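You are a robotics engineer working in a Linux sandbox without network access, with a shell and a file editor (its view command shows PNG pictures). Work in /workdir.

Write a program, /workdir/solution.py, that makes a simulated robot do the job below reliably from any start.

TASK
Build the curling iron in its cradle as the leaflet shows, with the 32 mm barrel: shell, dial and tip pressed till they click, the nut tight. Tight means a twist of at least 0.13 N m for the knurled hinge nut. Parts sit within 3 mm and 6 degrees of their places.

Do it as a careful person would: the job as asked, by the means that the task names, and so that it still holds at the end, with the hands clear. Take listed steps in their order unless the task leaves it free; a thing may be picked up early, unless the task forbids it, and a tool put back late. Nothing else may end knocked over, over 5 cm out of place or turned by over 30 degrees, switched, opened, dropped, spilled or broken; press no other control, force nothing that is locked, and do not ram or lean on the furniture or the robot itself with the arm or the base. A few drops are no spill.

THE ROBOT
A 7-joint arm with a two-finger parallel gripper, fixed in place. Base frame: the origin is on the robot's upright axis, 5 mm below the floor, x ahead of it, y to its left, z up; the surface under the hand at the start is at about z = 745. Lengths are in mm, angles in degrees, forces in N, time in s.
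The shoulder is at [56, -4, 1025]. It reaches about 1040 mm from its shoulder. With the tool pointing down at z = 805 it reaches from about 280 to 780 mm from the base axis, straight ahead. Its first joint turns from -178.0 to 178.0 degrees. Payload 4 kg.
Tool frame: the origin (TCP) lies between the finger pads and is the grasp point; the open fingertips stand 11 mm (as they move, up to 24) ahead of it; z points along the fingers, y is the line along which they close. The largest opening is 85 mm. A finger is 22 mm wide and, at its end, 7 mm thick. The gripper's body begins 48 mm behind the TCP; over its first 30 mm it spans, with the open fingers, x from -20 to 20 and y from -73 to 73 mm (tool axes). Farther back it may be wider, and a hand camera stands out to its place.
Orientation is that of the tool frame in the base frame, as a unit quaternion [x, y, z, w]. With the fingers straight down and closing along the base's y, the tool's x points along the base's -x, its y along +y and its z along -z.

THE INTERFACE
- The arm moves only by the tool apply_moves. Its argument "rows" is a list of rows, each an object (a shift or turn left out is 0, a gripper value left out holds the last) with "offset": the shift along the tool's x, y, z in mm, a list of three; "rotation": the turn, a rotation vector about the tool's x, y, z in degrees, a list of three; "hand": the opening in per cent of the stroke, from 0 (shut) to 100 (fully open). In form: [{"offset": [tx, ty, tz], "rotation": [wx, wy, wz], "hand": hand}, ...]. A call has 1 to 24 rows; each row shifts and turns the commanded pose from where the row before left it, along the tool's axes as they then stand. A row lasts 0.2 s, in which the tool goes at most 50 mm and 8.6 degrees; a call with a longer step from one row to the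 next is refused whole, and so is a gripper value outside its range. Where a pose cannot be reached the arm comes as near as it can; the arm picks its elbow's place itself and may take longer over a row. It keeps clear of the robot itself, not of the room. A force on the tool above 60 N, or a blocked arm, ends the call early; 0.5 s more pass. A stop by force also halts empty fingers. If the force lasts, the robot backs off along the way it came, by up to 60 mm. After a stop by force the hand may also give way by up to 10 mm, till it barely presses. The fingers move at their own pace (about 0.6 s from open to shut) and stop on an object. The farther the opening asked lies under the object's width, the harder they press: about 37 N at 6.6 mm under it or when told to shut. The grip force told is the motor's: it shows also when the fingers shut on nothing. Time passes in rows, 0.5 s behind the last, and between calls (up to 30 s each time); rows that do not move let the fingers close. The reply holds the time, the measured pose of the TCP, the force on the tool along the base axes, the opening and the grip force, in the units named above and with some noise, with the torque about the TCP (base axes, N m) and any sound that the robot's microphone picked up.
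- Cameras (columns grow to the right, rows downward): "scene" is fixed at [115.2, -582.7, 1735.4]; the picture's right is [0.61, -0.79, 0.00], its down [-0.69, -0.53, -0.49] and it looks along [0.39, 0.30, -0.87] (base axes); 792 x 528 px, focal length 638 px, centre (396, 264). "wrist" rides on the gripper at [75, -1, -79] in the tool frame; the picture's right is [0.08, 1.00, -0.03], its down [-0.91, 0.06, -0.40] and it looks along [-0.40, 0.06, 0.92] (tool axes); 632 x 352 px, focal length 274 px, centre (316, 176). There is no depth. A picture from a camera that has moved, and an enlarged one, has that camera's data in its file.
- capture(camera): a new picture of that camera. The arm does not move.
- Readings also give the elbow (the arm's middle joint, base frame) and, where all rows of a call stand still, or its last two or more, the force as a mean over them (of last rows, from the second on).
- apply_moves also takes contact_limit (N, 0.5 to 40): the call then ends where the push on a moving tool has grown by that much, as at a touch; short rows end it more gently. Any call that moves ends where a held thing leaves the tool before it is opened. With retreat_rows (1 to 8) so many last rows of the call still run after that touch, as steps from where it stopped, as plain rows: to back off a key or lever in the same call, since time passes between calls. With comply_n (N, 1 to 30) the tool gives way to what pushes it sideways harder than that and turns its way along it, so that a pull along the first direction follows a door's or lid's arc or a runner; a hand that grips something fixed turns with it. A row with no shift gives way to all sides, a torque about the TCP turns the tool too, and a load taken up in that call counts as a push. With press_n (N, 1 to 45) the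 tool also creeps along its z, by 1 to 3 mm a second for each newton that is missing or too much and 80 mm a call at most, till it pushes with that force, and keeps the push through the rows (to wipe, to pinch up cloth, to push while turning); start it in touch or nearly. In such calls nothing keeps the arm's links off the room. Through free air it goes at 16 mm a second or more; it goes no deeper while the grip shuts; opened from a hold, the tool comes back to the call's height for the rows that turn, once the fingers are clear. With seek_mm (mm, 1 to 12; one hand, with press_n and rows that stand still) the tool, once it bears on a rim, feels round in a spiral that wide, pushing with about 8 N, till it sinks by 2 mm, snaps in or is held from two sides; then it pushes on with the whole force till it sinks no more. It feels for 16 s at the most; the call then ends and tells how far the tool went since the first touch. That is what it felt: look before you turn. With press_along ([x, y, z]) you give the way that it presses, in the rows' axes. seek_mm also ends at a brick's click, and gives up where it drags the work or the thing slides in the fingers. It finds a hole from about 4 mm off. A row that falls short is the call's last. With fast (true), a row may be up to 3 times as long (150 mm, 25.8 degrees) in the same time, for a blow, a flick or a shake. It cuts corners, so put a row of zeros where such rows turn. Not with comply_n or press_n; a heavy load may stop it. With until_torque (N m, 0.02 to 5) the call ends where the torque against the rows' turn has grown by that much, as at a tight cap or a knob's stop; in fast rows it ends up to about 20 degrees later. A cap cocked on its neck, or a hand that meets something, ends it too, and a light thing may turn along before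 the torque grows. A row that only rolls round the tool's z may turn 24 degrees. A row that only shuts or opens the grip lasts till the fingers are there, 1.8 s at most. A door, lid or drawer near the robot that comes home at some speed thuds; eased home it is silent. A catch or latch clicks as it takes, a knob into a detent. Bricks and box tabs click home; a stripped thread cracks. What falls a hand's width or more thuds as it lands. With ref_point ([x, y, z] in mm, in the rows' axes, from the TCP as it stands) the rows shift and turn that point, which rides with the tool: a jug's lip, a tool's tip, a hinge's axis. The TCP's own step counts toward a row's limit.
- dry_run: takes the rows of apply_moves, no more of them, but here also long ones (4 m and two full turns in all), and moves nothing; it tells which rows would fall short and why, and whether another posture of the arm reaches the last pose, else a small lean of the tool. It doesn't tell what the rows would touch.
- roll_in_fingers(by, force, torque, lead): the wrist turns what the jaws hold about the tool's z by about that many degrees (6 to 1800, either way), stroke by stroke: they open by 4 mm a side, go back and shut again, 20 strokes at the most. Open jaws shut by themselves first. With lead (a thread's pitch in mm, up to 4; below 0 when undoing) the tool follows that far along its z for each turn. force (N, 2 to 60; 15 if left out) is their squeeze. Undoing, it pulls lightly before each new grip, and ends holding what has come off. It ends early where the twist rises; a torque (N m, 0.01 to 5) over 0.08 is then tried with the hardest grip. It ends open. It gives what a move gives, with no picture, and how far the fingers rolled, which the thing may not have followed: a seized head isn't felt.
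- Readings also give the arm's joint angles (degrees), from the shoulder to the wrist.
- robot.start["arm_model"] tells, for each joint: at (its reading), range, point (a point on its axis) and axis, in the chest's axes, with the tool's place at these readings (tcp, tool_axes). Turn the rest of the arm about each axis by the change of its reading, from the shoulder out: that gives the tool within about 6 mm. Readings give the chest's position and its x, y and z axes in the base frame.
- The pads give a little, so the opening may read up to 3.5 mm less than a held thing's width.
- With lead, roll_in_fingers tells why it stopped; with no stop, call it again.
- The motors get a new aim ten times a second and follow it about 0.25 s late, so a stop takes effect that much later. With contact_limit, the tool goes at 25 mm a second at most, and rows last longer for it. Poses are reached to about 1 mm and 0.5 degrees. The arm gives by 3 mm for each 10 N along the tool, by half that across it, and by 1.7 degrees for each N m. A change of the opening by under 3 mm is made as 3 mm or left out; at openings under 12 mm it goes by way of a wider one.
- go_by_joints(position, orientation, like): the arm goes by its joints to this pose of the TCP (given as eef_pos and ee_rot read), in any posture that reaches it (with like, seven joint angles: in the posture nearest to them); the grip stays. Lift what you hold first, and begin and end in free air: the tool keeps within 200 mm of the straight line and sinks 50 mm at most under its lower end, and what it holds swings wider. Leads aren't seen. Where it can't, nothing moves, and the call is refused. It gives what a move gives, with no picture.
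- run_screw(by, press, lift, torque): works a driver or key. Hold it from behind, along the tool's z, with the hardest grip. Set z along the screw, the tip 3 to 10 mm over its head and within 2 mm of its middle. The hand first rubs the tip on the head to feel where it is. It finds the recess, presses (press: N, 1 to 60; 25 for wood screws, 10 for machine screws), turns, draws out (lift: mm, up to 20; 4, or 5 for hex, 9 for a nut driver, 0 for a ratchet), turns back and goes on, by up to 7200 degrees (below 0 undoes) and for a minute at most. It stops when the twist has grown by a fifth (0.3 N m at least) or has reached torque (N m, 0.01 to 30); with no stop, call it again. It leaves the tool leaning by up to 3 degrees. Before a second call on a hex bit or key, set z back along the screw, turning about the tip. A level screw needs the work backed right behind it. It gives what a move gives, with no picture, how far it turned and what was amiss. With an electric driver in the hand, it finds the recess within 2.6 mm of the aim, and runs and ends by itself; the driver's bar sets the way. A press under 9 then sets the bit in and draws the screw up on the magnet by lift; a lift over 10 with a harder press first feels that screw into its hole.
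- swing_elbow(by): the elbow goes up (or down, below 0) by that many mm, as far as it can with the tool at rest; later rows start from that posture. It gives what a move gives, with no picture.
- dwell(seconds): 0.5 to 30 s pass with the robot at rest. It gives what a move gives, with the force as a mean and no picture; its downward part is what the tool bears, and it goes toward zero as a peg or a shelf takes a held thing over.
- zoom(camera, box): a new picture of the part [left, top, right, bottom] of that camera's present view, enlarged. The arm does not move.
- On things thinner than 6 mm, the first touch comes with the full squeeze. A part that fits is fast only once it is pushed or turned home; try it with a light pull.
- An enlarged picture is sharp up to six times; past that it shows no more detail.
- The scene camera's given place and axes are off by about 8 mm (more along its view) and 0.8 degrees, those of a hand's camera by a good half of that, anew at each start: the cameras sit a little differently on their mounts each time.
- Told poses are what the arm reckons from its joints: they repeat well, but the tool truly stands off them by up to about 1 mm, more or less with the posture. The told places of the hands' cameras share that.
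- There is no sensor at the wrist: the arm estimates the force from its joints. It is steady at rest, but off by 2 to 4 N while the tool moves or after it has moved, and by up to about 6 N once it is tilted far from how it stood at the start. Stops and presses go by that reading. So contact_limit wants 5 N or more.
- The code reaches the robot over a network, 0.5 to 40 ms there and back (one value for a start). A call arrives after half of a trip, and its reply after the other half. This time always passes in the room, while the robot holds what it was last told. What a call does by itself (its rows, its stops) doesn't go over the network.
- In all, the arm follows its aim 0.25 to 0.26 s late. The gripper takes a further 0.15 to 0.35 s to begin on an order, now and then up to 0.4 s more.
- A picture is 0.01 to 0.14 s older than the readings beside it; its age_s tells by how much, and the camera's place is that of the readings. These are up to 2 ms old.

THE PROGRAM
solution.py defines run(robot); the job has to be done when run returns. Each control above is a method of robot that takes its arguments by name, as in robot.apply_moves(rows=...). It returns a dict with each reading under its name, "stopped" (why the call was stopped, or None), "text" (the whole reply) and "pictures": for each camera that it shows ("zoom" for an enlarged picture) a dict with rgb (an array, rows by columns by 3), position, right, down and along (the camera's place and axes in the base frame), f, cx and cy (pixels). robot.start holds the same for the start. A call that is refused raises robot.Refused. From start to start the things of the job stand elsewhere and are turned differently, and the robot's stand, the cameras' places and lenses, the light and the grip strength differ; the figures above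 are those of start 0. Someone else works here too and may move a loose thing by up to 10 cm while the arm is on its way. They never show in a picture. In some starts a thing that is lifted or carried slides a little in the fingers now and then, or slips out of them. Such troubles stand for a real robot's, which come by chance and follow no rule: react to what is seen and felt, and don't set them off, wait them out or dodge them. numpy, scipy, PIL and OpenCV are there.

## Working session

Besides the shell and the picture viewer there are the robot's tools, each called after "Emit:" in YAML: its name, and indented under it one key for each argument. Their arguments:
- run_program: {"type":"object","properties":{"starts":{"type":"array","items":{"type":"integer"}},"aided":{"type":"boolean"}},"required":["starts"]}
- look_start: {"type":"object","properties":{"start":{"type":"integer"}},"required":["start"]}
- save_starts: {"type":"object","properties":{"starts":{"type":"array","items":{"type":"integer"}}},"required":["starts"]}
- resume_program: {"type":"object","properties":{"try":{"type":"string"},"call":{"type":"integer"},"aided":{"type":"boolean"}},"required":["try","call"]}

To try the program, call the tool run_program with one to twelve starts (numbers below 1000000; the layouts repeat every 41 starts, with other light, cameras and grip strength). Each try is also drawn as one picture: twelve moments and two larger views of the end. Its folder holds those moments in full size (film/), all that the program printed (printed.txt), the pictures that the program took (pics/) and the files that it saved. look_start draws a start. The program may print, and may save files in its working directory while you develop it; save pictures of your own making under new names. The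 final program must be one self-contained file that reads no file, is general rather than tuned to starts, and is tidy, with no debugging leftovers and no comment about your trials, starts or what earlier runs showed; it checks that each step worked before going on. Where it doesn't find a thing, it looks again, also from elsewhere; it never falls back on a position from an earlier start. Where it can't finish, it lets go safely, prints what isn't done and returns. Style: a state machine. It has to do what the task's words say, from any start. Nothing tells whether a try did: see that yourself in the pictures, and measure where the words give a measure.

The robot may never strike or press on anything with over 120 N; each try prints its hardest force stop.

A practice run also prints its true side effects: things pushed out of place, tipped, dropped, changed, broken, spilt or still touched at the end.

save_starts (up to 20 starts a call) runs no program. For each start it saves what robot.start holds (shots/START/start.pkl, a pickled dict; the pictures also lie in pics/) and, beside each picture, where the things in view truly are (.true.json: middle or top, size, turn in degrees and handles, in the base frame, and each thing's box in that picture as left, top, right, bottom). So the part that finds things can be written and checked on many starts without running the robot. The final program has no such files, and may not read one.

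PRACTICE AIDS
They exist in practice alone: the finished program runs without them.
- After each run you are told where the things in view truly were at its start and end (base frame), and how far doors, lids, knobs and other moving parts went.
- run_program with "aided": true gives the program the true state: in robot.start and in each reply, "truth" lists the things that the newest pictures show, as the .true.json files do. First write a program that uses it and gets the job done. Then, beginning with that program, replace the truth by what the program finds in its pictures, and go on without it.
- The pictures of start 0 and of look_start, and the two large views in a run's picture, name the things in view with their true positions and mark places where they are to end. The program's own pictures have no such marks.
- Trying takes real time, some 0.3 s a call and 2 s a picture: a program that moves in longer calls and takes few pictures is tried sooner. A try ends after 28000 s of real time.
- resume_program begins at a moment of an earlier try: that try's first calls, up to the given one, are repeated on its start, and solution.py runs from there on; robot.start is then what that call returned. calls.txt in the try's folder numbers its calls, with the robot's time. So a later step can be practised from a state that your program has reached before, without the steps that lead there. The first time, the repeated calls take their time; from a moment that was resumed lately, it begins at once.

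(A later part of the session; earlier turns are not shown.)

View /workdir/tmp/a.png

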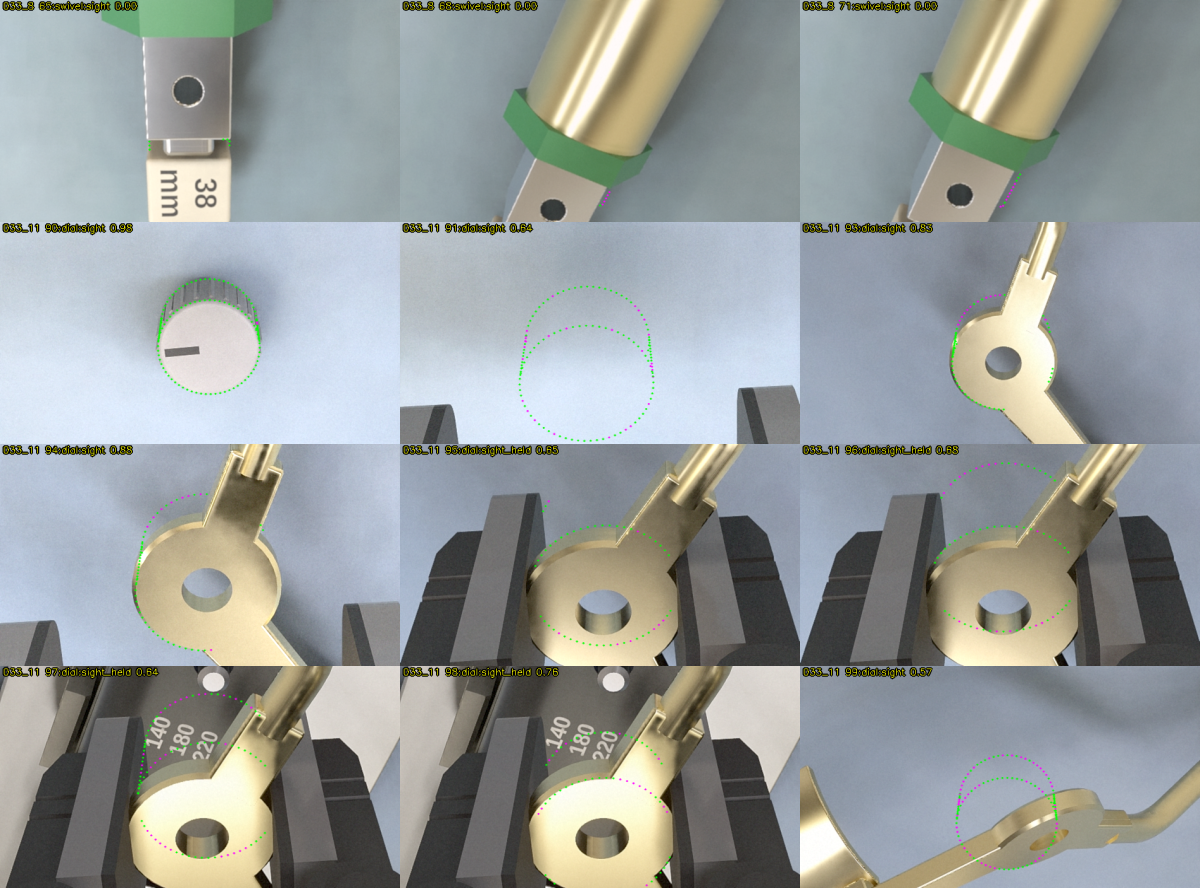

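```bash
cd /workdir && wc -l src/*.py && cat build.sh && cat src/head.py src/vision.py
```

```text
  196 src/arm.py
   92 src/dev.py
  114 src/find.py
   75 src/head.py
  468 src/job.py
  142 src/models.py
  100 src/parts.py
  138 src/plan.py
  324 src/vision.py
 1649 total
#!/bin/sh
cd /workdir/src && cat head.py vision.py models.py find.py parts.py arm.py plan.py job.py "$@" > ../solution.py
"""Builds a curling iron in its cradle, part by part, in the order of the leaflet.

Lengths are in mm, angles in degrees, forces in N. A pose is a 4 x 4 matrix.
"""
from collections import namedtuple
from dataclasses import dataclass
from functools import cached_property, lru_cache
from itertools import chain, product

import cv2
import numpy as np
from scipy.optimize import least_squares
from scipy.spatial.transform import Rotation

# ---------------------------------------------------------------- poses

X, Y, Z = np.eye(3)


def rot(vector):
    return cv2.Rodrigues(np.radians(np.array(vector, float)))[0]


def rotvec(R):
    return Rotation.from_matrix(R).as_rotvec(degrees=True)


def pose(position=(0, 0, 0), R=np.eye(3)):
    T = np.eye(4)
    T[:3, 3], T[:3, :3] = position, R
    return T


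def flat(x=0, y=0, z=0, yaw=0):
    return pose((x, y, z), rot(yaw * Z))


def down(position, yaw, pitch=0, roll=0):
    """A tool pose with the fingers down and the camera's side toward the yaw."""
    return pose(position, rot(yaw * Z) @ rot(180 * X) @ rot(pitch * Y) @ rot(roll * X))


def inv(T):
    return pose(-T[:3, :3].T @ T[:3, 3], T[:3, :3].T)


def apply(T, points):
    return np.asarray(points, float) @ T[:3, :3].T + T[:3, 3]


def raised(T, height):
    return flat(z=height) @ T


def moved(T, frame, d):
    """T shifted and turned by the six numbers d along and about the frame's axes."""
    T = frame @ pose(d[:3], rot(d[3:])) @ inv(frame) @ T
    U, _, V = np.linalg.svd(T[:3, :3])
    return pose(T[:3, 3], U @ V)


def change(A, B, frame=None):
    """The six numbers that move A onto B, along and about the frame's axes."""
    frame = A if frame is None else frame
    D = inv(frame) @ B @ inv(A) @ frame
    return np.r_[D[:3, 3], rotvec(D[:3, :3])]


def heading(vector):
    return np.degrees(np.arctan2(vector[1], vector[0]))


def norm(v):
    return np.linalg.norm(v, axis=-1)


# ---------------------------------------------------------------- shapes

class Shape:
    """A rigid thing as convex solids with their edges, for matching against pictures."""

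    def __init__(self, spacing=2.0):
        self.spacing = spacing
        self.solids, self.cones, self.corners = [], [], []
        self.points, self.tangents, self.sides = [], [], []
        self.ready = False

    def _edge(self, a, b, n1, n2):
        length = norm(b - a)
        if length > 1.4:
            n = max(1, int(length / self.spacing + .37))
            self.points += list(a + np.outer((np.arange(n) + .5) / n, b - a))
            self.tangents += [(b - a) / length] * n
            self.sides += [(n1, n2)] * n

    def prism(self, outline, lo, hi, axis=2, at=np.eye(4), edges=True):
        """A convex outline, drawn out from lo to hi along one axis."""
        ends = [apply(at, np.insert(np.array(outline, float), axis, h, 1)) for h in (lo, hi)]
        up, middle = at[:3, axis], ends[0].mean(0)
        normals = np.cross(np.roll(ends[0], -1, 0) - ends[0], up)
        normals /= norm(normals)[:, None]
        normals *= np.sign((ends[0][0] - middle) @ normals[0])
        planes = [np.r_[n, n @ p] for n, p in zip(normals, ends[0])]
        self.solids.append(np.array(planes + [np.r_[-up, -up @ ends[0][0]], np.r_[up, up @ ends[1][0]]]))
        self.corners += [*ends[0], *ends[1]]
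        for i in range(len(normals) if edges else 0):
            self._edge(ends[0][i], ends[1][i], normals[i], normals[i - 1])
            for end, n in zip(ends, (-up, up)):
                self._edge(end[i - 1], end[i], normals[i - 1], n)
        return self

    def box(self, x0, x1, y0, y1, z0, z1, **more):
        x0, x1, y0, y1 = *sorted((x0, x1)), *sorted((y0, y1))
        return self.prism([(x0, y0), (x1, y0), (x1, y1), (x0, y1)], z0, z1, **more)

    def ring(self, centre, axis, radius):
        """A circle that shows on a surface, such as the rim of a hole."""
        u, v = across(np.array(axis, float))
        n = max(12, int(2 * np.pi * radius / self.spacing + .37))
        for a in np.arange(n) * 2 * np.pi / n:
            self.points.append(np.array(centre) + radius * (np.cos(a) * u + np.sin(a) * v))
            self.tangents.append(np.cos(a) * v - np.sin(a) * u)
            self.sides.append((np.zeros(3), np.zeros(3)))
        return self

    def line(self, *points):
        """A chain of edges that show on a surface."""
            self._edge(np.array(a, float), np.array(b, float), np.zeros(3), np.zeros(3))
        return self

    def mark(self, x0, x1, y0, y1, z):
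        return self.line((x0, y0, z), (x1, y0, z), (x1, y1, z), (x0, y1, z), (x0, y0, z))

    def lathe(self, origin, axis, profile, rims=True):
        """A turned solid; the profile lists (distance along the axis, radius)."""
        origin, axis = np.array(origin, float), np.array(axis, float) / norm(axis)
        u, v = across(axis)
        a = np.arange(12) * np.pi / 6
        radial = np.outer(np.cos(a), u) + np.outer(np.sin(a), v)
        for (h0, r0), (h1, r1) in zip(profile, profile[1:]):
            if h1 > h0:
                normals = radial * (h1 - h0) + axis * (r0 - r1)
                normals /= norm(normals)[:, None]
                foot = origin + h0 * axis
                offsets = np.sum(normals * (foot + .965 * r0 * radial), 1)
                caps = [np.r_[-axis, -axis @ foot], np.r_[axis, axis @ foot + h1 - h0]]
                self.solids.append(np.vstack([np.c_[normals, offsets], caps]))
                self.cones.append((origin, axis, h0, r0, h1, r1))
        for h, r in profile:
            self.corners += list(origin + h * axis + r * radial)
            if rims:
                self.ring(origin + h * axis, axis, r)
        return self

    def rod(self, a, b, radius):
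        d = np.subtract(b, a)
        return self.lathe(a, d, [(0, radius), (norm(d), radius)], rims=False)

    def _finish(self):
        """Pack the solids, and drop edges that lie in a flat joint of two of them."""
        self.planes = np.tile([0., 0, 0, 1e6], (len(self.solids), max(map(len, self.solids)), 1))
        for slot, planes in zip(self.planes, self.solids):
            slot[:len(planes)] = planes
        self.corners, self.ready = np.array(self.corners), True
        self.points, self.tangents = np.reshape(self.points, (-1, 3)), np.reshape(self.tangents, (-1, 3))
        n1, n2 = np.reshape(self.sides, (-1, 2, 3)).transpose(1, 0, 2)
        lean = np.sum(n1 * n2, 1)[:, None]
        back1, back2 = n2 - lean * n1, n1 - lean * n2
        beyond = [self.distance(self.points + .2 * d) < 0 for d in (back1 - .5 * n1, back2 - .5 * n2, n1 + n2)]
        self.keep = ~((beyond[0] ^ beyond[1]) & ~beyond[2]) & (lean[:, 0] < .9)

    @property
    def hull(self):
        """The corners of all solids."""
        if not self.ready:
            self._finish()
        return self.corners

    @cached_property
    def cloud(self):
        """Points on all corners and along the edges."""
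        return np.vstack([self.hull, self.edges(1e4 * (Z + .01))[0][::3]])

    def distance(self, P):
        """How far these points lie outside the shape, at least; below 0 they lie inside."""
        if not self.ready:
            self._finish()
        beyond = P @ self.planes[..., :3].reshape(-1, 3).T - self.planes[..., 3].ravel()
        return beyond.reshape(len(P), *self.planes.shape[:2]).max(2).min(1)

    def hides(self, P, eye):
        """Which of these points the shape hides from the eye (all in the shape's frame)."""
        if not self.ready:
            self._finish()
        N = self.planes[..., :3].reshape(-1, 3).astype(np.float32)
        room = (self.planes[..., 3].ravel() - .12 - N @ eye).astype(np.float32)
        rate = (P - eye).astype(np.float32) @ N.T
        rate[rate == 0] = 1e-9
        t = (room / rate).reshape(len(P), *self.planes.shape[:2])
        leaving = (rate > 0).reshape(t.shape)
        return (np.where(leaving, 0, t).max(2) < np.where(leaving, t, 1).min(2)).any(1)

    def edges(self, eye):
        """Points and directions of all sharp edges and of the outlines seen from the eye."""
        if not self.ready:
            self._finish()
        P, D = [self.points[self.keep]], [self.tangents[self.keep]]
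        for origin, axis, h0, r0, h1, r1 in self.cones:
            h = (eye - origin) @ axis
            u = eye - origin - h * axis
            c = (r0 + (r1 - r0) * (h - h0) / (h1 - h0)) / max(norm(u), 1e-6)
            if abs(c) < .95:
                u /= norm(u)
                n = max(1, int((h1 - h0) / self.spacing + .37))
                for side in (-1, 1):
                    w = c * u + side * np.sqrt(1 - c * c) * np.cross(axis, u)
                    a, b = origin + h0 * axis + r0 * w, origin + h1 * axis + r1 * w
                    P.append(a + np.outer((np.arange(n) + .5) / n, b - a))
                    D.append(np.tile((b - a) / norm(b - a), (n, 1)))
        return np.vstack(P), np.vstack(D)


def across(axis):
    u = np.cross(axis, (1, 0, 0) if abs(axis[0]) < .8 else (0, 1, 0))
    u /= norm(u)
    return u, np.cross(axis, u)


# ---------------------------------------------------------------- pictures and matching

def camera_of(picture):
    axes = np.array([picture['right'], picture['down'], picture['along']]).T
    return pose(picture['position'], Rotation.from_matrix(axes).as_matrix())


class Shot:
    """A picture with its camera; `hiders` lists (shape, pose) of what may stand in the way."""

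    def __init__(self, picture, fix=np.eye(4), hiders=()):
        self.rgb = np.asarray(picture['rgb'])
        self.told = camera_of(picture)
        self.cam = self.told @ fix
        self.f, self.centre = picture['f'], np.array([picture['cx'], picture['cy']]) - .5
        self.size = np.array(self.rgb.shape[1::-1])
        self.hiders = list(hiders)

    def project(self, P):
        Q = apply(inv(self.cam), P)
        return self.centre + self.f * Q[..., :2] / np.maximum(Q[..., 2:], 1)

    def shows(self, P, margin=3):
        uv = self.project(P)
        seen = (uv > margin).all(1) & (uv < self.size - 1 - margin).all(1)
        for shape, T in self.hiders:
            seen[seen] = ~shape.hides(apply(inv(T), P[seen]), apply(inv(T), self.cam[:3, 3]))
        return seen

    def sample(self, uv, blur):
        """The colours at these pixels, in the picture blurred by so many pixels."""
        where = np.float32(uv).reshape(-1, *uv.shape[-2:])
        picture = cv2.GaussianBlur(np.float32(self.rgb), (0, 0), blur)
        return cv2.remap(picture, where, None, cv2.INTER_LINEAR, borderMode=cv2.BORDER_REPLICATE).reshape(*uv.shape[:-1], 3)


class Edges:
    """The visible edge points of a shape in one shot, and the contrast found across each of them.

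    Offsets are in mm at the point's distance. `grad` is the offset's change for a shift of the point.
    """

    def __init__(self, shot, shape, T, reach, most=600):
        eye = apply(inv(T), shot.cam[:3, 3])
        P, D = shape.edges(eye)
        index = np.flatnonzero(shot.shows(apply(T, P)))
        index = index[::max(1, len(index) // (2 * most))]
        index = index[~shape.hides(P[index], eye)]
        ray = P[index] - eye
        index = index[norm(np.cross(ray, D[index])) > .2 * norm(ray)]
        self.index, self.n = index, len(index)
        self.P, D = apply(T, P[index]), D[index] @ T[:3, :3].T
        self.uv = shot.project(self.P)
        along = shot.project(self.P + .1 * D) - self.uv
        along /= norm(along)[:, None]
        self.normal = along[:, ::-1] * (1, -1)
        Q = apply(inv(shot.cam), self.P)
        self.grad = np.c_[self.normal, -np.sum(self.normal * Q[:, :2], 1) / Q[:, 2]] @ shot.cam[:3, :3].T
        self.scale = shot.f / Q[:, 2]
        self.pixel = 1 / np.median(self.scale) if self.n else 1.
        self.step = max(self.pixel / 2, reach / 24)
        self.half = int(np.ceil(reach / self.step)) + 2
        self.contrast = np.zeros((self.n, 2 * self.half + 1), np.float32)
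        if self.n:
            s = np.arange(-self.half - 1, self.half + 2) * self.step
            uv = self.uv[:, None] + (self.normal * self.scale[:, None])[:, None] * s[:, None]
            blur = max(.5, .7 * self.step / self.pixel)
            side_by_side = [uv + k * max(1, blur) * along[:, None] for k in (-2.4, -1.2, 0, 1.2, 2.4)]
            line = shot.sample(np.array(side_by_side), blur).mean(0)
            rise = norm(line[:, 2:] - line[:, :-2]) / np.sqrt(line[:, 1:-1].mean(2) + 15)
            self.contrast = rise / max(2.5 * np.percentile(rise, 30), .12)

    def jacobian(self, frame):
        """Offsets per mm and per degree of the shape's motion along and about the frame's axes."""
        turn = np.cross(self.P - frame[:3, 3], self.grad) * np.pi / 180
        return np.c_[self.grad @ frame[:3, :3], turn @ frame[:3, :3]]

    def peaks(self):
        """The contrast where it stands out from its surroundings, scaled to 0..1."""
        around = cv2.blur(self.contrast, (9, 1), borderType=cv2.BORDER_REPLICATE)
        return np.maximum(self.contrast - around, 0) / (self.contrast + 1.5)

    def nearest(self, expected, width):
        """Offset and weight of the best edge near the expected offset of each point."""
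        c = self.contrast
        left, mid, right = c[:, :-2], c[:, 1:-1], c[:, 2:]
        top = (mid >= left) & (mid > right) & (mid > 1)
        fraction = .5 * (left - right) / np.where(top, left - 2 * mid + right, -1e9)
        offset = (np.arange(1 - self.half, self.half) + fraction) * self.step
        worth = top * mid / (mid + 3) * np.exp(-.5 * ((offset - np.reshape(expected, (-1, 1))) / width) ** 2)
        best = np.arange(self.n), worth.argmax(1)
        return offset[best], worth[best]


def search(shots, shape, T, ranges, frame=None):
    """The pose, within the six ranges about the frame's axes, at which most edges are met."""
    frame = T if frame is None else frame
    ranges = np.array(ranges, float)
    lever = np.r_[1, 1, 1, [norm(np.ptp(shape.hull, axis=0)) / 2 * np.pi / 180] * 3]
    reach = min(norm((ranges * lever)[:3]) + (ranges * lever)[3:].max(), 30)
    sets = [e for e in (Edges(s, shape, T, reach, 400 // len(shots)) for s in shots) if e.n]
    if not sets:
        return T
    step = 1.3 * np.mean([e.step for e in sets])
    while np.prod(2 * np.ceil(ranges * lever / step) + 1) > 30000:
        step *= 1.1
    axes = [np.linspace(-r, r, 2 * int(np.ceil(r * k / step)) + 1) for r, k in zip(ranges, lever)]
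    grid = np.stack(np.meshgrid(*axes), -1).reshape(-1, 6).astype(np.float32)
    total = np.zeros(len(grid))
    for e in sets:
        worth = cv2.GaussianBlur(e.peaks(), (7, 1), .5 * step / e.step)
        worth[:, [0, -1]] = 0
        for row, J in zip(worth, (e.jacobian(frame) / e.step).astype(np.float32)):
            total += row.take((grid @ J + e.half + .5).astype(np.int32), mode='clip')
    return moved(T, frame, grid[total.argmax()].astype(float))


Fit = namedtuple('Fit', 'pose share information')


def refine(shots, shape, T, free, frame=None, prior=None, widths=(1.2, .6, .3)):
    """Pull the pose onto the nearest edges. `free` tells how far it may stray from the prior on each axis.

    Gives the pose, the share of edge points that were met, and how firmly they hold it on the frame's axes.
    """
    frame = T if frame is None else frame
    prior = T if prior is None else prior
    H = hold = np.diag(1 / np.maximum(free, 1e-4) ** 2)
    share = 0.
    for width in widths:
        sets = [e for e in (Edges(s, shape, T, 3 * width + 1) for s in shots) if e.n]
        if sum(e.n for e in sets) < 8:
            return Fit(T, 0., hold)
        off, d = change(prior, T, frame), np.zeros(6)
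        for _ in range(5):
            H, g, met = hold.copy(), -hold @ off, []
            for e in sets:
                J = e.jacobian(frame)
                offset, worth = e.nearest(J @ d, max(width, e.pixel))
                weight = worth / (.3 + e.pixel) ** 2
                H += (J.T * weight) @ J
                g += (J.T * weight) @ offset
                met.append((worth > .2) & (abs(offset - J @ d) < .35 + .5 * e.pixel))
            d = np.linalg.solve(H, g)
        T, share = moved(T, frame, d), np.concatenate(met).mean()
    return Fit(T, share, H)


def calibrate(shots, shape, T, fix):
    """How the camera truly sits on the hand, from shots of one level thing taken from all sides.

    Gives the thing's pose, the camera's correction and the share of edge points that were met.
    """
    def misfit(v):
        true = moved(T, T, np.r_[v[6:9], 0, 0, v[9]])
        rows = [weight @ change(fit.pose, moved(true, shot.cam, -v[:6]), T)
                for shot, fit, weight in zip(shots, fits, weights)]
        return np.r_[np.ravel(rows), (change(np.eye(4), fix) + v[:6]) / (6, 6, 6, .6, .6, .6)]

    for reach in (12, 3, 0):
        fits = []
        for shot in shots:
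            shot.cam = shot.told @ fix
            start = search([shot], shape, T, reach * np.array([1, 1, .7, 0, 0, .1])) if reach else T
            fits.append(refine([shot], shape, start, (9, 9, 9, 1, 1, 1), T))
        spreads = [np.linalg.inv(fit.information) + np.diag([.3, .3, .3, .03, .03, .03]) ** 2 for fit in fits]
        weights = [np.linalg.cholesky(np.linalg.inv(spread)).T for spread in spreads]
        v = least_squares(misfit, np.zeros(10), loss='soft_l1', f_scale=2).x
        T, fix = moved(T, T, np.r_[v[6:9], 0, 0, v[9]]), fix @ pose(v[:3], rot(v[3:6]))
    return T, fix, np.median([fit.share for fit in fits])
```

```bash
cd /workdir && cat src/models.py src/find.py
```

```text
# ---------------------------------------------------------------- the things of the job
# Each stands on its z = 0, with x toward the cord end of the finished iron.

def guide(shape, lo, hi, inner, outer, top, axis=0):
    """A wall on the cradle's plate with a lead-in on its inner side."""
    lead = inner + 1.45 * np.sign(outer - inner)
    shape.prism([(inner, 8), (outer, 8), (outer, top), (lead, top), (inner, top - 3.8)], lo, hi, axis)


def cradle_shape():
    s = Shape(3).box(-170, 199.4, -65.6, 39.4, 0, 8).box(-28.4, 170.2, -18.5, 18.5, 8, 16.8)
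    for k in (-1, 1):
        guide(s, 3.6, 25.6, k * 18.35, k * 24.5, 30)
        guide(s, 145.8, 167.6, k * 18.35, k * 24.5, 30)
        guide(s, 114.85, 134.7, k * 9.9 - 44, k * 13.4 - 44, 40.2)
        s.box(-7, -1, k * 12.1, k * 19.9, 16.8, 27.5)
    guide(s, -18.5, 18.5, 170, 176.2, 24.6, axis=1)
    s.box(114.85, 134.7, -53.9, -34.1, 8, 30).box(-125.7, -105.9, -7.75, 7.75, 8, 17)
    return s.box(-192, -170, -24.5, -1.7, 0, 3.6).box(199.4, 221.4, -24.5, -1.7, 0, 3.6)


def stud(shape):
    return shape.lathe((-102.35, 0, 0), Z, [(5.2, 3), (48.2, 3), (49.2, 2)])


def dial_shaft(shape):
    return shape.lathe((-29.6, 0, 0), Z, [(16.2, 3), (34.6, 3), (35.6, 2)])


def lower_shell_shape():
    s = Shape().box(-81.15, 81.15, -12.4, 12.4, 0, 8.35)
    for k in (-1, 1):
        s.prism([(k * 12.4, 0), (k * 15.4, 0), (k * 18, 3.3), (k * 18, 17), (k * 12.4, 17)], -85.2, 85.2, 0)
        s.box(k * 85.2, k * 81.15, -7.9, 7.9, 0, 9.3)
        for j in (-1, 1):
            s.box(j * 85.2, j * 81.15, k * 7.9, k * 12.4, 0, 17)
    s.box(-58.7, -56.4, -12.4, 12.4, 8.35, 14.8).box(55.3, 57.6, -12.4, 12.4, 8.35, 14.8)
    s.box(-112.6, -85.2, -10.7, 10.7, 0, 5.2)
    return stud(s)


def barrel_shape(radius=16):
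    z = radius + .5
    s = Shape().box(-14, 12.9, -10.9, 10.9, z - 11.7, z + 16.8).ring((0, 0, z + 16.8), Z, 3.6)
    angles, corner = np.arange(6) * np.pi / 3, (radius + .3) / np.sin(np.pi / 3)
    s.prism(np.c_[corner * np.cos(angles), z + corner * np.sin(angles)], -23, -14, 0)
    s.lathe((0, 0, z), X, [(-143.3, radius - 1), (-142.3, radius), (-23, radius)])
    s.lathe((0, 0, z), X, [(-154.4, 7.9), (-143.3, 7.9)])
    return s.box(12.9, 21.9, -5.6, 5.6, z - 6, z + 6).box(21.9, 42.2, -11.7, 11.7, z - 8.2, z + 8.2)


def board_shape():
    s = Shape().box(-54.7, 54.7, -11.8, 11.8, 0, 1.6).box(-10, 13.2, -8.7, 8.7, 1.6, 18.8)
    dial_shaft(s).box(-38.4, -20.8, -7.85, 7.85, 1.6, 16.2)
    s.box(24.7, 36.3, -5.8, 5.8, 1.6, 11.3).lathe((30.5, 0, 0), Z, [(11.3, 1.85), (19.9, 1.85)])
    for k, y in product((-1, 1), (-7, 0, 7)):
        s.mark(k * 45, k * 50.8, y - 1, y + 1, 2.2)
    return s


def swivel_shape():
    s = Shape(1.2).box(-10.3, 10.3, -11.55, 11.55, 0, 17.6)
    return s.lathe((0, 0, 9.2), X, [(10.3, 6.9), (24.4, 6.9), (26.4, 8.5), (41, 8.5)])


def button_shape():
    return Shape(1).lathe((0, 0, 0), Z, [(0, 9), (2.8, 9), (2.8, 5.9), (18, 5.9), (19, 4.9)])


def upper_shell_shape():
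    side = [(18, 0), (18, 9.6), (15.8, 14.8), (10.6, 17)]
    s = Shape().prism(side + [(-y, z) for y, z in side[::-1]], -85.1, 85.1, 0, edges=False)
    for k in (-1, 1):
        s.lathe((0, k * 10.6, 9.6), X, [(-85.1, 7.4), (85.1, 7.4)], rims=False)
        s.line((k * 85.1, -10.6, 17), (k * 85.1, 10.6, 17)).line((-85.1, k * 18, 0), (85.1, k * 18, 0))
        for j in (-1, 1):
            s.line(*[(k * 85.1, j * y, z) for y, z in side])
    return s.ring((-30, 0, 17), Z, 4).ring((30, 0, 17), Z, 7).mark(61, 67.2, -9.15, 9.15, 17.4)


def dial_shape():
    return Shape(1).lathe((0, 0, 0), Z, [(0, 10.4), (14, 10.4)])


def pointer_shape():
    return Shape(.3).box(-9.1, -1.7, -.85, .85, 14, 14.5)


def clamp_shape():
    s = Shape().lathe((0, 0, 0), Z, [(20.8, 10), (25, 10)]).ring((0, 0, 25), Z, 3.45)
    s.lathe((0, -44, 8.5), X, [(78.2, 3.9), (85.5, 8.5), (177.4, 8.5), (183.6, 5.8)])
    wire = [(7, -16.5, 22.9), (13.6, -30.2, 22.7), (47, -44, 8.5), (78.2, -44, 8.5)]
    for a, b in zip(wire, wire[1:]):
        s.rod(a, b, 2.7)
    s.prism([(-8, -1.4), (-39, 5.4), (-39, 11.6), (-8, 8)], 20.8, 25)
    s.box(9, 20.5, -3.6, 3.6, 20.8, 25, at=flat(yaw=-66.6))
    arc = np.radians(np.linspace(-10.5, 63.6, 5))
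    outer, inner = (np.c_[r * np.cos(arc), 3.5 + r * np.sin(arc)] for r in (18.8, 17.3))
    for i in range(4):
        s.prism([outer[i], outer[i + 1], inner[i + 1], inner[i]], -137.3, -23.8, 0, edges=False)
    for x in (-137.3, -23.8):
        s.line(*[(x, *p) for p in outer])
    for p in (outer[0], outer[-1], inner[0], inner[-1]):
        s.line((-137.3, *p), (-23.8, *p))
    return s


def nut_shape():
    s = Shape(1).lathe((0, 0, 0), Z, [(3.6, 10.5), (14, 10.5)]).ring((0, 0, 14), Z, 3.1)
    return s.lathe((0, 0, 0), Z, [(0, 6), (3.6, 6)], rims=False)


def tip_shape():
    s = Shape(1).lathe((0, 0, 15.75), X, [(-12.9, 11.6), (-7.4, 15.75), (12.9, 15.75)])
    return s.ring((12.9, 0, 15.75), X, 8.35)


def leaflet_shape():
    s = Shape(8).prism([(-96.5, 0), (97, 0), (55, 265)], -210, 210, 0, edges=False)
    return s.line((-210, 55, 265), (-210, -96.5, 1), (210, -96.5, 1), (210, 55, 265), (-210, 55, 265))


def fingertips(gap):
    """How far the fingertips stand ahead of the TCP at this opening."""
    return np.interp(gap, (13, 25, 42, 59, 85), (24.3, 23.6, 21.5, 18.3, 11.3))


@lru_cache(None)
def hand_shape(gap):
    """The fingers with their linkage and the gripper's body, in the tool frame."""
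    s, tip, g = Shape(), fingertips(gap), gap / 2
    for k in (-1, 1):
        s.box(-11.5, 11.5, k * (g - .6), k * (g + 6.7), tip - 37.5, tip + .3, edges=False)
        s.box(-7.5, 7.5, k * (g + 6), k * (g + 13), tip - 46, tip - 8, edges=False)
        knuckle = [(g, tip - 43), (g + 13, tip - 43), (24, -85), (4, -85)]
        link = [(g + 13, tip - 45), (g + 28, tip - 45), (58 + .35 * g, tip - 78), (58 + .35 * g, -95), (30, -95)]
        for outline, half in ((knuckle, 19.5), (link, 13.5)):
            s.prism([(k * y, z) for y, z in outline], -half, half, 0, edges=False)
    s.box(40, 104, -22, 22, -125, -90, edges=False).box(40, 95, -48, 48, -185, -135, edges=False)
    return s.box(-20, 20, -38, 38, -80, -48, edges=False).box(-40, 40, -45, 45, -350, -78, edges=False)


# ---------------------------------------------------------------- finding things on the table

BLACK, RED, BRASS, GREEN, BLUE, GREY = range(6)


def colours(rgb, span):
    """How much each pixel looks like each of the six colours; black is what is dark and narrower than the span."""
    r, g, b = np.log(rgb + 12).transpose(2, 0, 1)
    light = np.maximum(np.maximum(r, g), b)
    tint = light - np.minimum(np.minimum(r, g), b)
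    dark = cv2.morphologyEx(light, cv2.MORPH_CLOSE, np.ones((span, span))) - light
    signs = [np.minimum(dark - .4, .6 - tint), r - g - .2, np.minimum(g - b - .1, .2 + r - g),
             np.minimum(g - r - .15, g - b), np.minimum(b - r - .3, b - g - .1), np.minimum(.45 - tint, .8 - dark)]
    return np.clip(np.stack(signs) * 4, 0, 1)


class Chart:
    """What a set of shots shows over a part of the table: colours and level edges, height by height."""

    CELL = 2        # mm
    RIM = 50        # cells of blank margin round a layer
    SPAN = 440      # how far from its camera a shot is used

    def __init__(self, shots, table, corner, size):
        self.shots, self.table, self.corner = shots, table, np.array(corner, float)
        self.cells = tuple(int(s / self.CELL) for s in size)
        self.views, self.layers = [self._from_above(shot) for shot in shots], {}

    def _from_above(self, shot):
        """The colours, edges and weight that a shot gives to the table round its camera, as whole numbers."""
        eye = shot.cam[:3, 3]
        x, y = np.meshgrid(*[np.arange(-self.SPAN, self.SPAN, self.CELL)] * 2)
        ground = np.dstack([x + eye[0], y + eye[1], 0 * x + self.table])
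        rgb = shot.sample(shot.project(ground), .5)
        slope = [cv2.Sobel(np.log(rgb + 12), -1, i, 1 - i) for i in (1, 0)]
        edge = np.sum((slope[0] + 1j * slope[1]) ** 2, 2)
        edge /= cv2.dilate(abs(edge), np.ones((3, 3))) + .06
        sparse = ground[2::4, 2::4]
        steep = (eye[2] - self.table) / norm(sparse - eye)
        weight = shot.shows(sparse.reshape(-1, 3)).reshape(steep.shape) * steep ** 3
        weight = cv2.resize(cv2.erode(np.float32(1000 * weight), np.ones((3, 3))), x.shape)
        return eye, [np.int16(channel * weight) for channel in (*colours(rgb, 29), edge.real, edge.imag, 1)]

    def layer(self, height, step):
        """Six colours and eight directions of edges at one height, in per cent and in cells of the step."""
        if (height, step) not in self.layers:
            total = np.zeros((9, *self.cells[::-1]), np.int16)
            for eye, channels in self.views:
                scale = 1 - height / (eye[2] - self.table)
                warp = np.c_[scale * np.eye(2), (eye[:2] - scale * self.SPAN - self.corner) / self.CELL]
                for plane, channel in zip(total, channels):
                    plane += cv2.warpAffine(channel, warp, self.cells)
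            k, weight = step // self.CELL, np.float32(total[-1] + 200) / 100
            *tints, real, imag = [cv2.GaussianBlur(c / weight, (0, 0), .55 * k)[::k, ::k] for c in total[:-1]]
            edges = (k ** .6 * (real * np.cos(a) + imag * np.sin(a)) for a in np.arange(8) * np.pi / 4)
            self.layers[height, step] = [np.pad(np.int8(np.clip(c, -127, 127).round()), self.RIM) for c in chain(tints, edges)]
        return self.layers[height, step]

    def candidates(self, thing, taken=(), count=7):
        """The likeliest poses of a thing that stands upright on the table, where no (shape, pose) is taken."""
        eye = 1e5 * Z
        P, D = thing.shape.edges(eye)
        level = np.flatnonzero((abs(D[:, 2]) < .5) & ~thing.shape.hides(P, eye) & (P[:, 2] < 100))
        level = level[::max(1, len(level) // 70)]
        radius = norm(P[:, :2]).max()
        step = 2 if radius < 60 else 4 if radius < 200 else 6
        rim = self.RIM
        tints, spots = zip(*thing.colours)
        points = np.vstack([P[level], spots])
        layers = [self.layer(int(round(z / 3 / step) * 3 * step), step) for z in points[:, 2]]
        ny, nx = np.array(layers[0][0].shape) - 2 * rim
        best, best_yaw = np.zeros((2, ny, nx), np.float32)
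        for yaw in np.arange(0, 360, 360 if thing.round else np.degrees(1.4 * step / radius)):
            bins = 6 + np.round((heading(D[level].T) + 90 + yaw) / 22.5).astype(int) % 8
            cells = np.round(apply(flat(yaw=yaw), points)[:, :2] / step).astype(int) + rim
            sums = np.zeros((2, ny, nx), np.int16)
            for layer, channel, (x, y) in zip(layers, [*bins, *tints], cells):
                sums[int(channel < 6)] += layer[channel][y:y + ny, x:x + nx]
            score = sums[0] / np.float32(100 * len(level)) * (sums[1] / np.float32(100 * len(tints)) + .15)
            best_yaw[score > best] = yaw
            best = np.maximum(best, score)
        found, foot = [], P[level] * (1, 1, .3)
        while len(found) < count and best.max() > .03:
            y, x = np.unravel_index(best.argmax(), best.shape)
            T = flat(*self.corner + step * np.array([x, y]), self.table, best_yaw[y, x])
            if not any(np.mean(shape.distance(apply(inv(K) @ T, foot)) < 3) > .3 for shape, K in taken):
                fit = match(self.shots, thing, T)
                found.append((best[y, x] * fit.share ** 2, fit.pose))
            cv2.circle(best, (int(x), int(y)), 7, -1, -1)
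        return [T for _, T in sorted(found, key=lambda pair: -pair[0])]


def match(shots, thing, T, flips=None):
    """The best fit of a thing that stands on the table within a few mm of a pose or of one of its flips."""
    shots = [s for s in shots if s.shows(apply(T, thing.shape.cloud)).mean() > .15]
    shots = sorted(shots, key=lambda s: norm(s.cam[:3, 3] - T[:3, 3]) / s.f)[:3]
    turn = 0 if thing.round else 280 / norm(thing.shape.hull[:, :2]).max()
    starts = [search(shots, thing.shape, T @ flat(yaw=yaw), (7, 5, 0, 0, 0, turn)) for yaw in flips or thing.flips]
    return max((refine(shots, thing.shape, S, (3, 3, .2, 0, 0, turn)) for S in starts), key=lambda fit: fit.share)


def by_pointer(shot, T):
    """The dial's pose, turned so that the dark line on its top points along its -x."""
    angles = np.arange(0, 360, .5)
    rays = np.c_[np.cos(np.radians(angles)), np.sin(np.radians(angles)), 0 * angles]
    points = rays[:, None] * np.linspace(4, 8.5, 12)[:, None] + 14 * Z
    light = shot.sample(shot.project(apply(T, points)), 1).mean((1, 2))
    dip = np.roll(light, 30) + np.roll(light, -30) - 2 * light
    dip = sum(np.roll(dip, k) for k in range(-8, 9))
    line, rough = pointer_shape(), T @ flat(yaw=angles[dip.argmax()] + 180)
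    fine = refine([shot], line, rough, (1, 1, 0, 0, 0, 10), widths=(.6, .3, .2)).pose
    return T @ flat(yaw=heading((inv(T) @ fine)[:, 0]))
```

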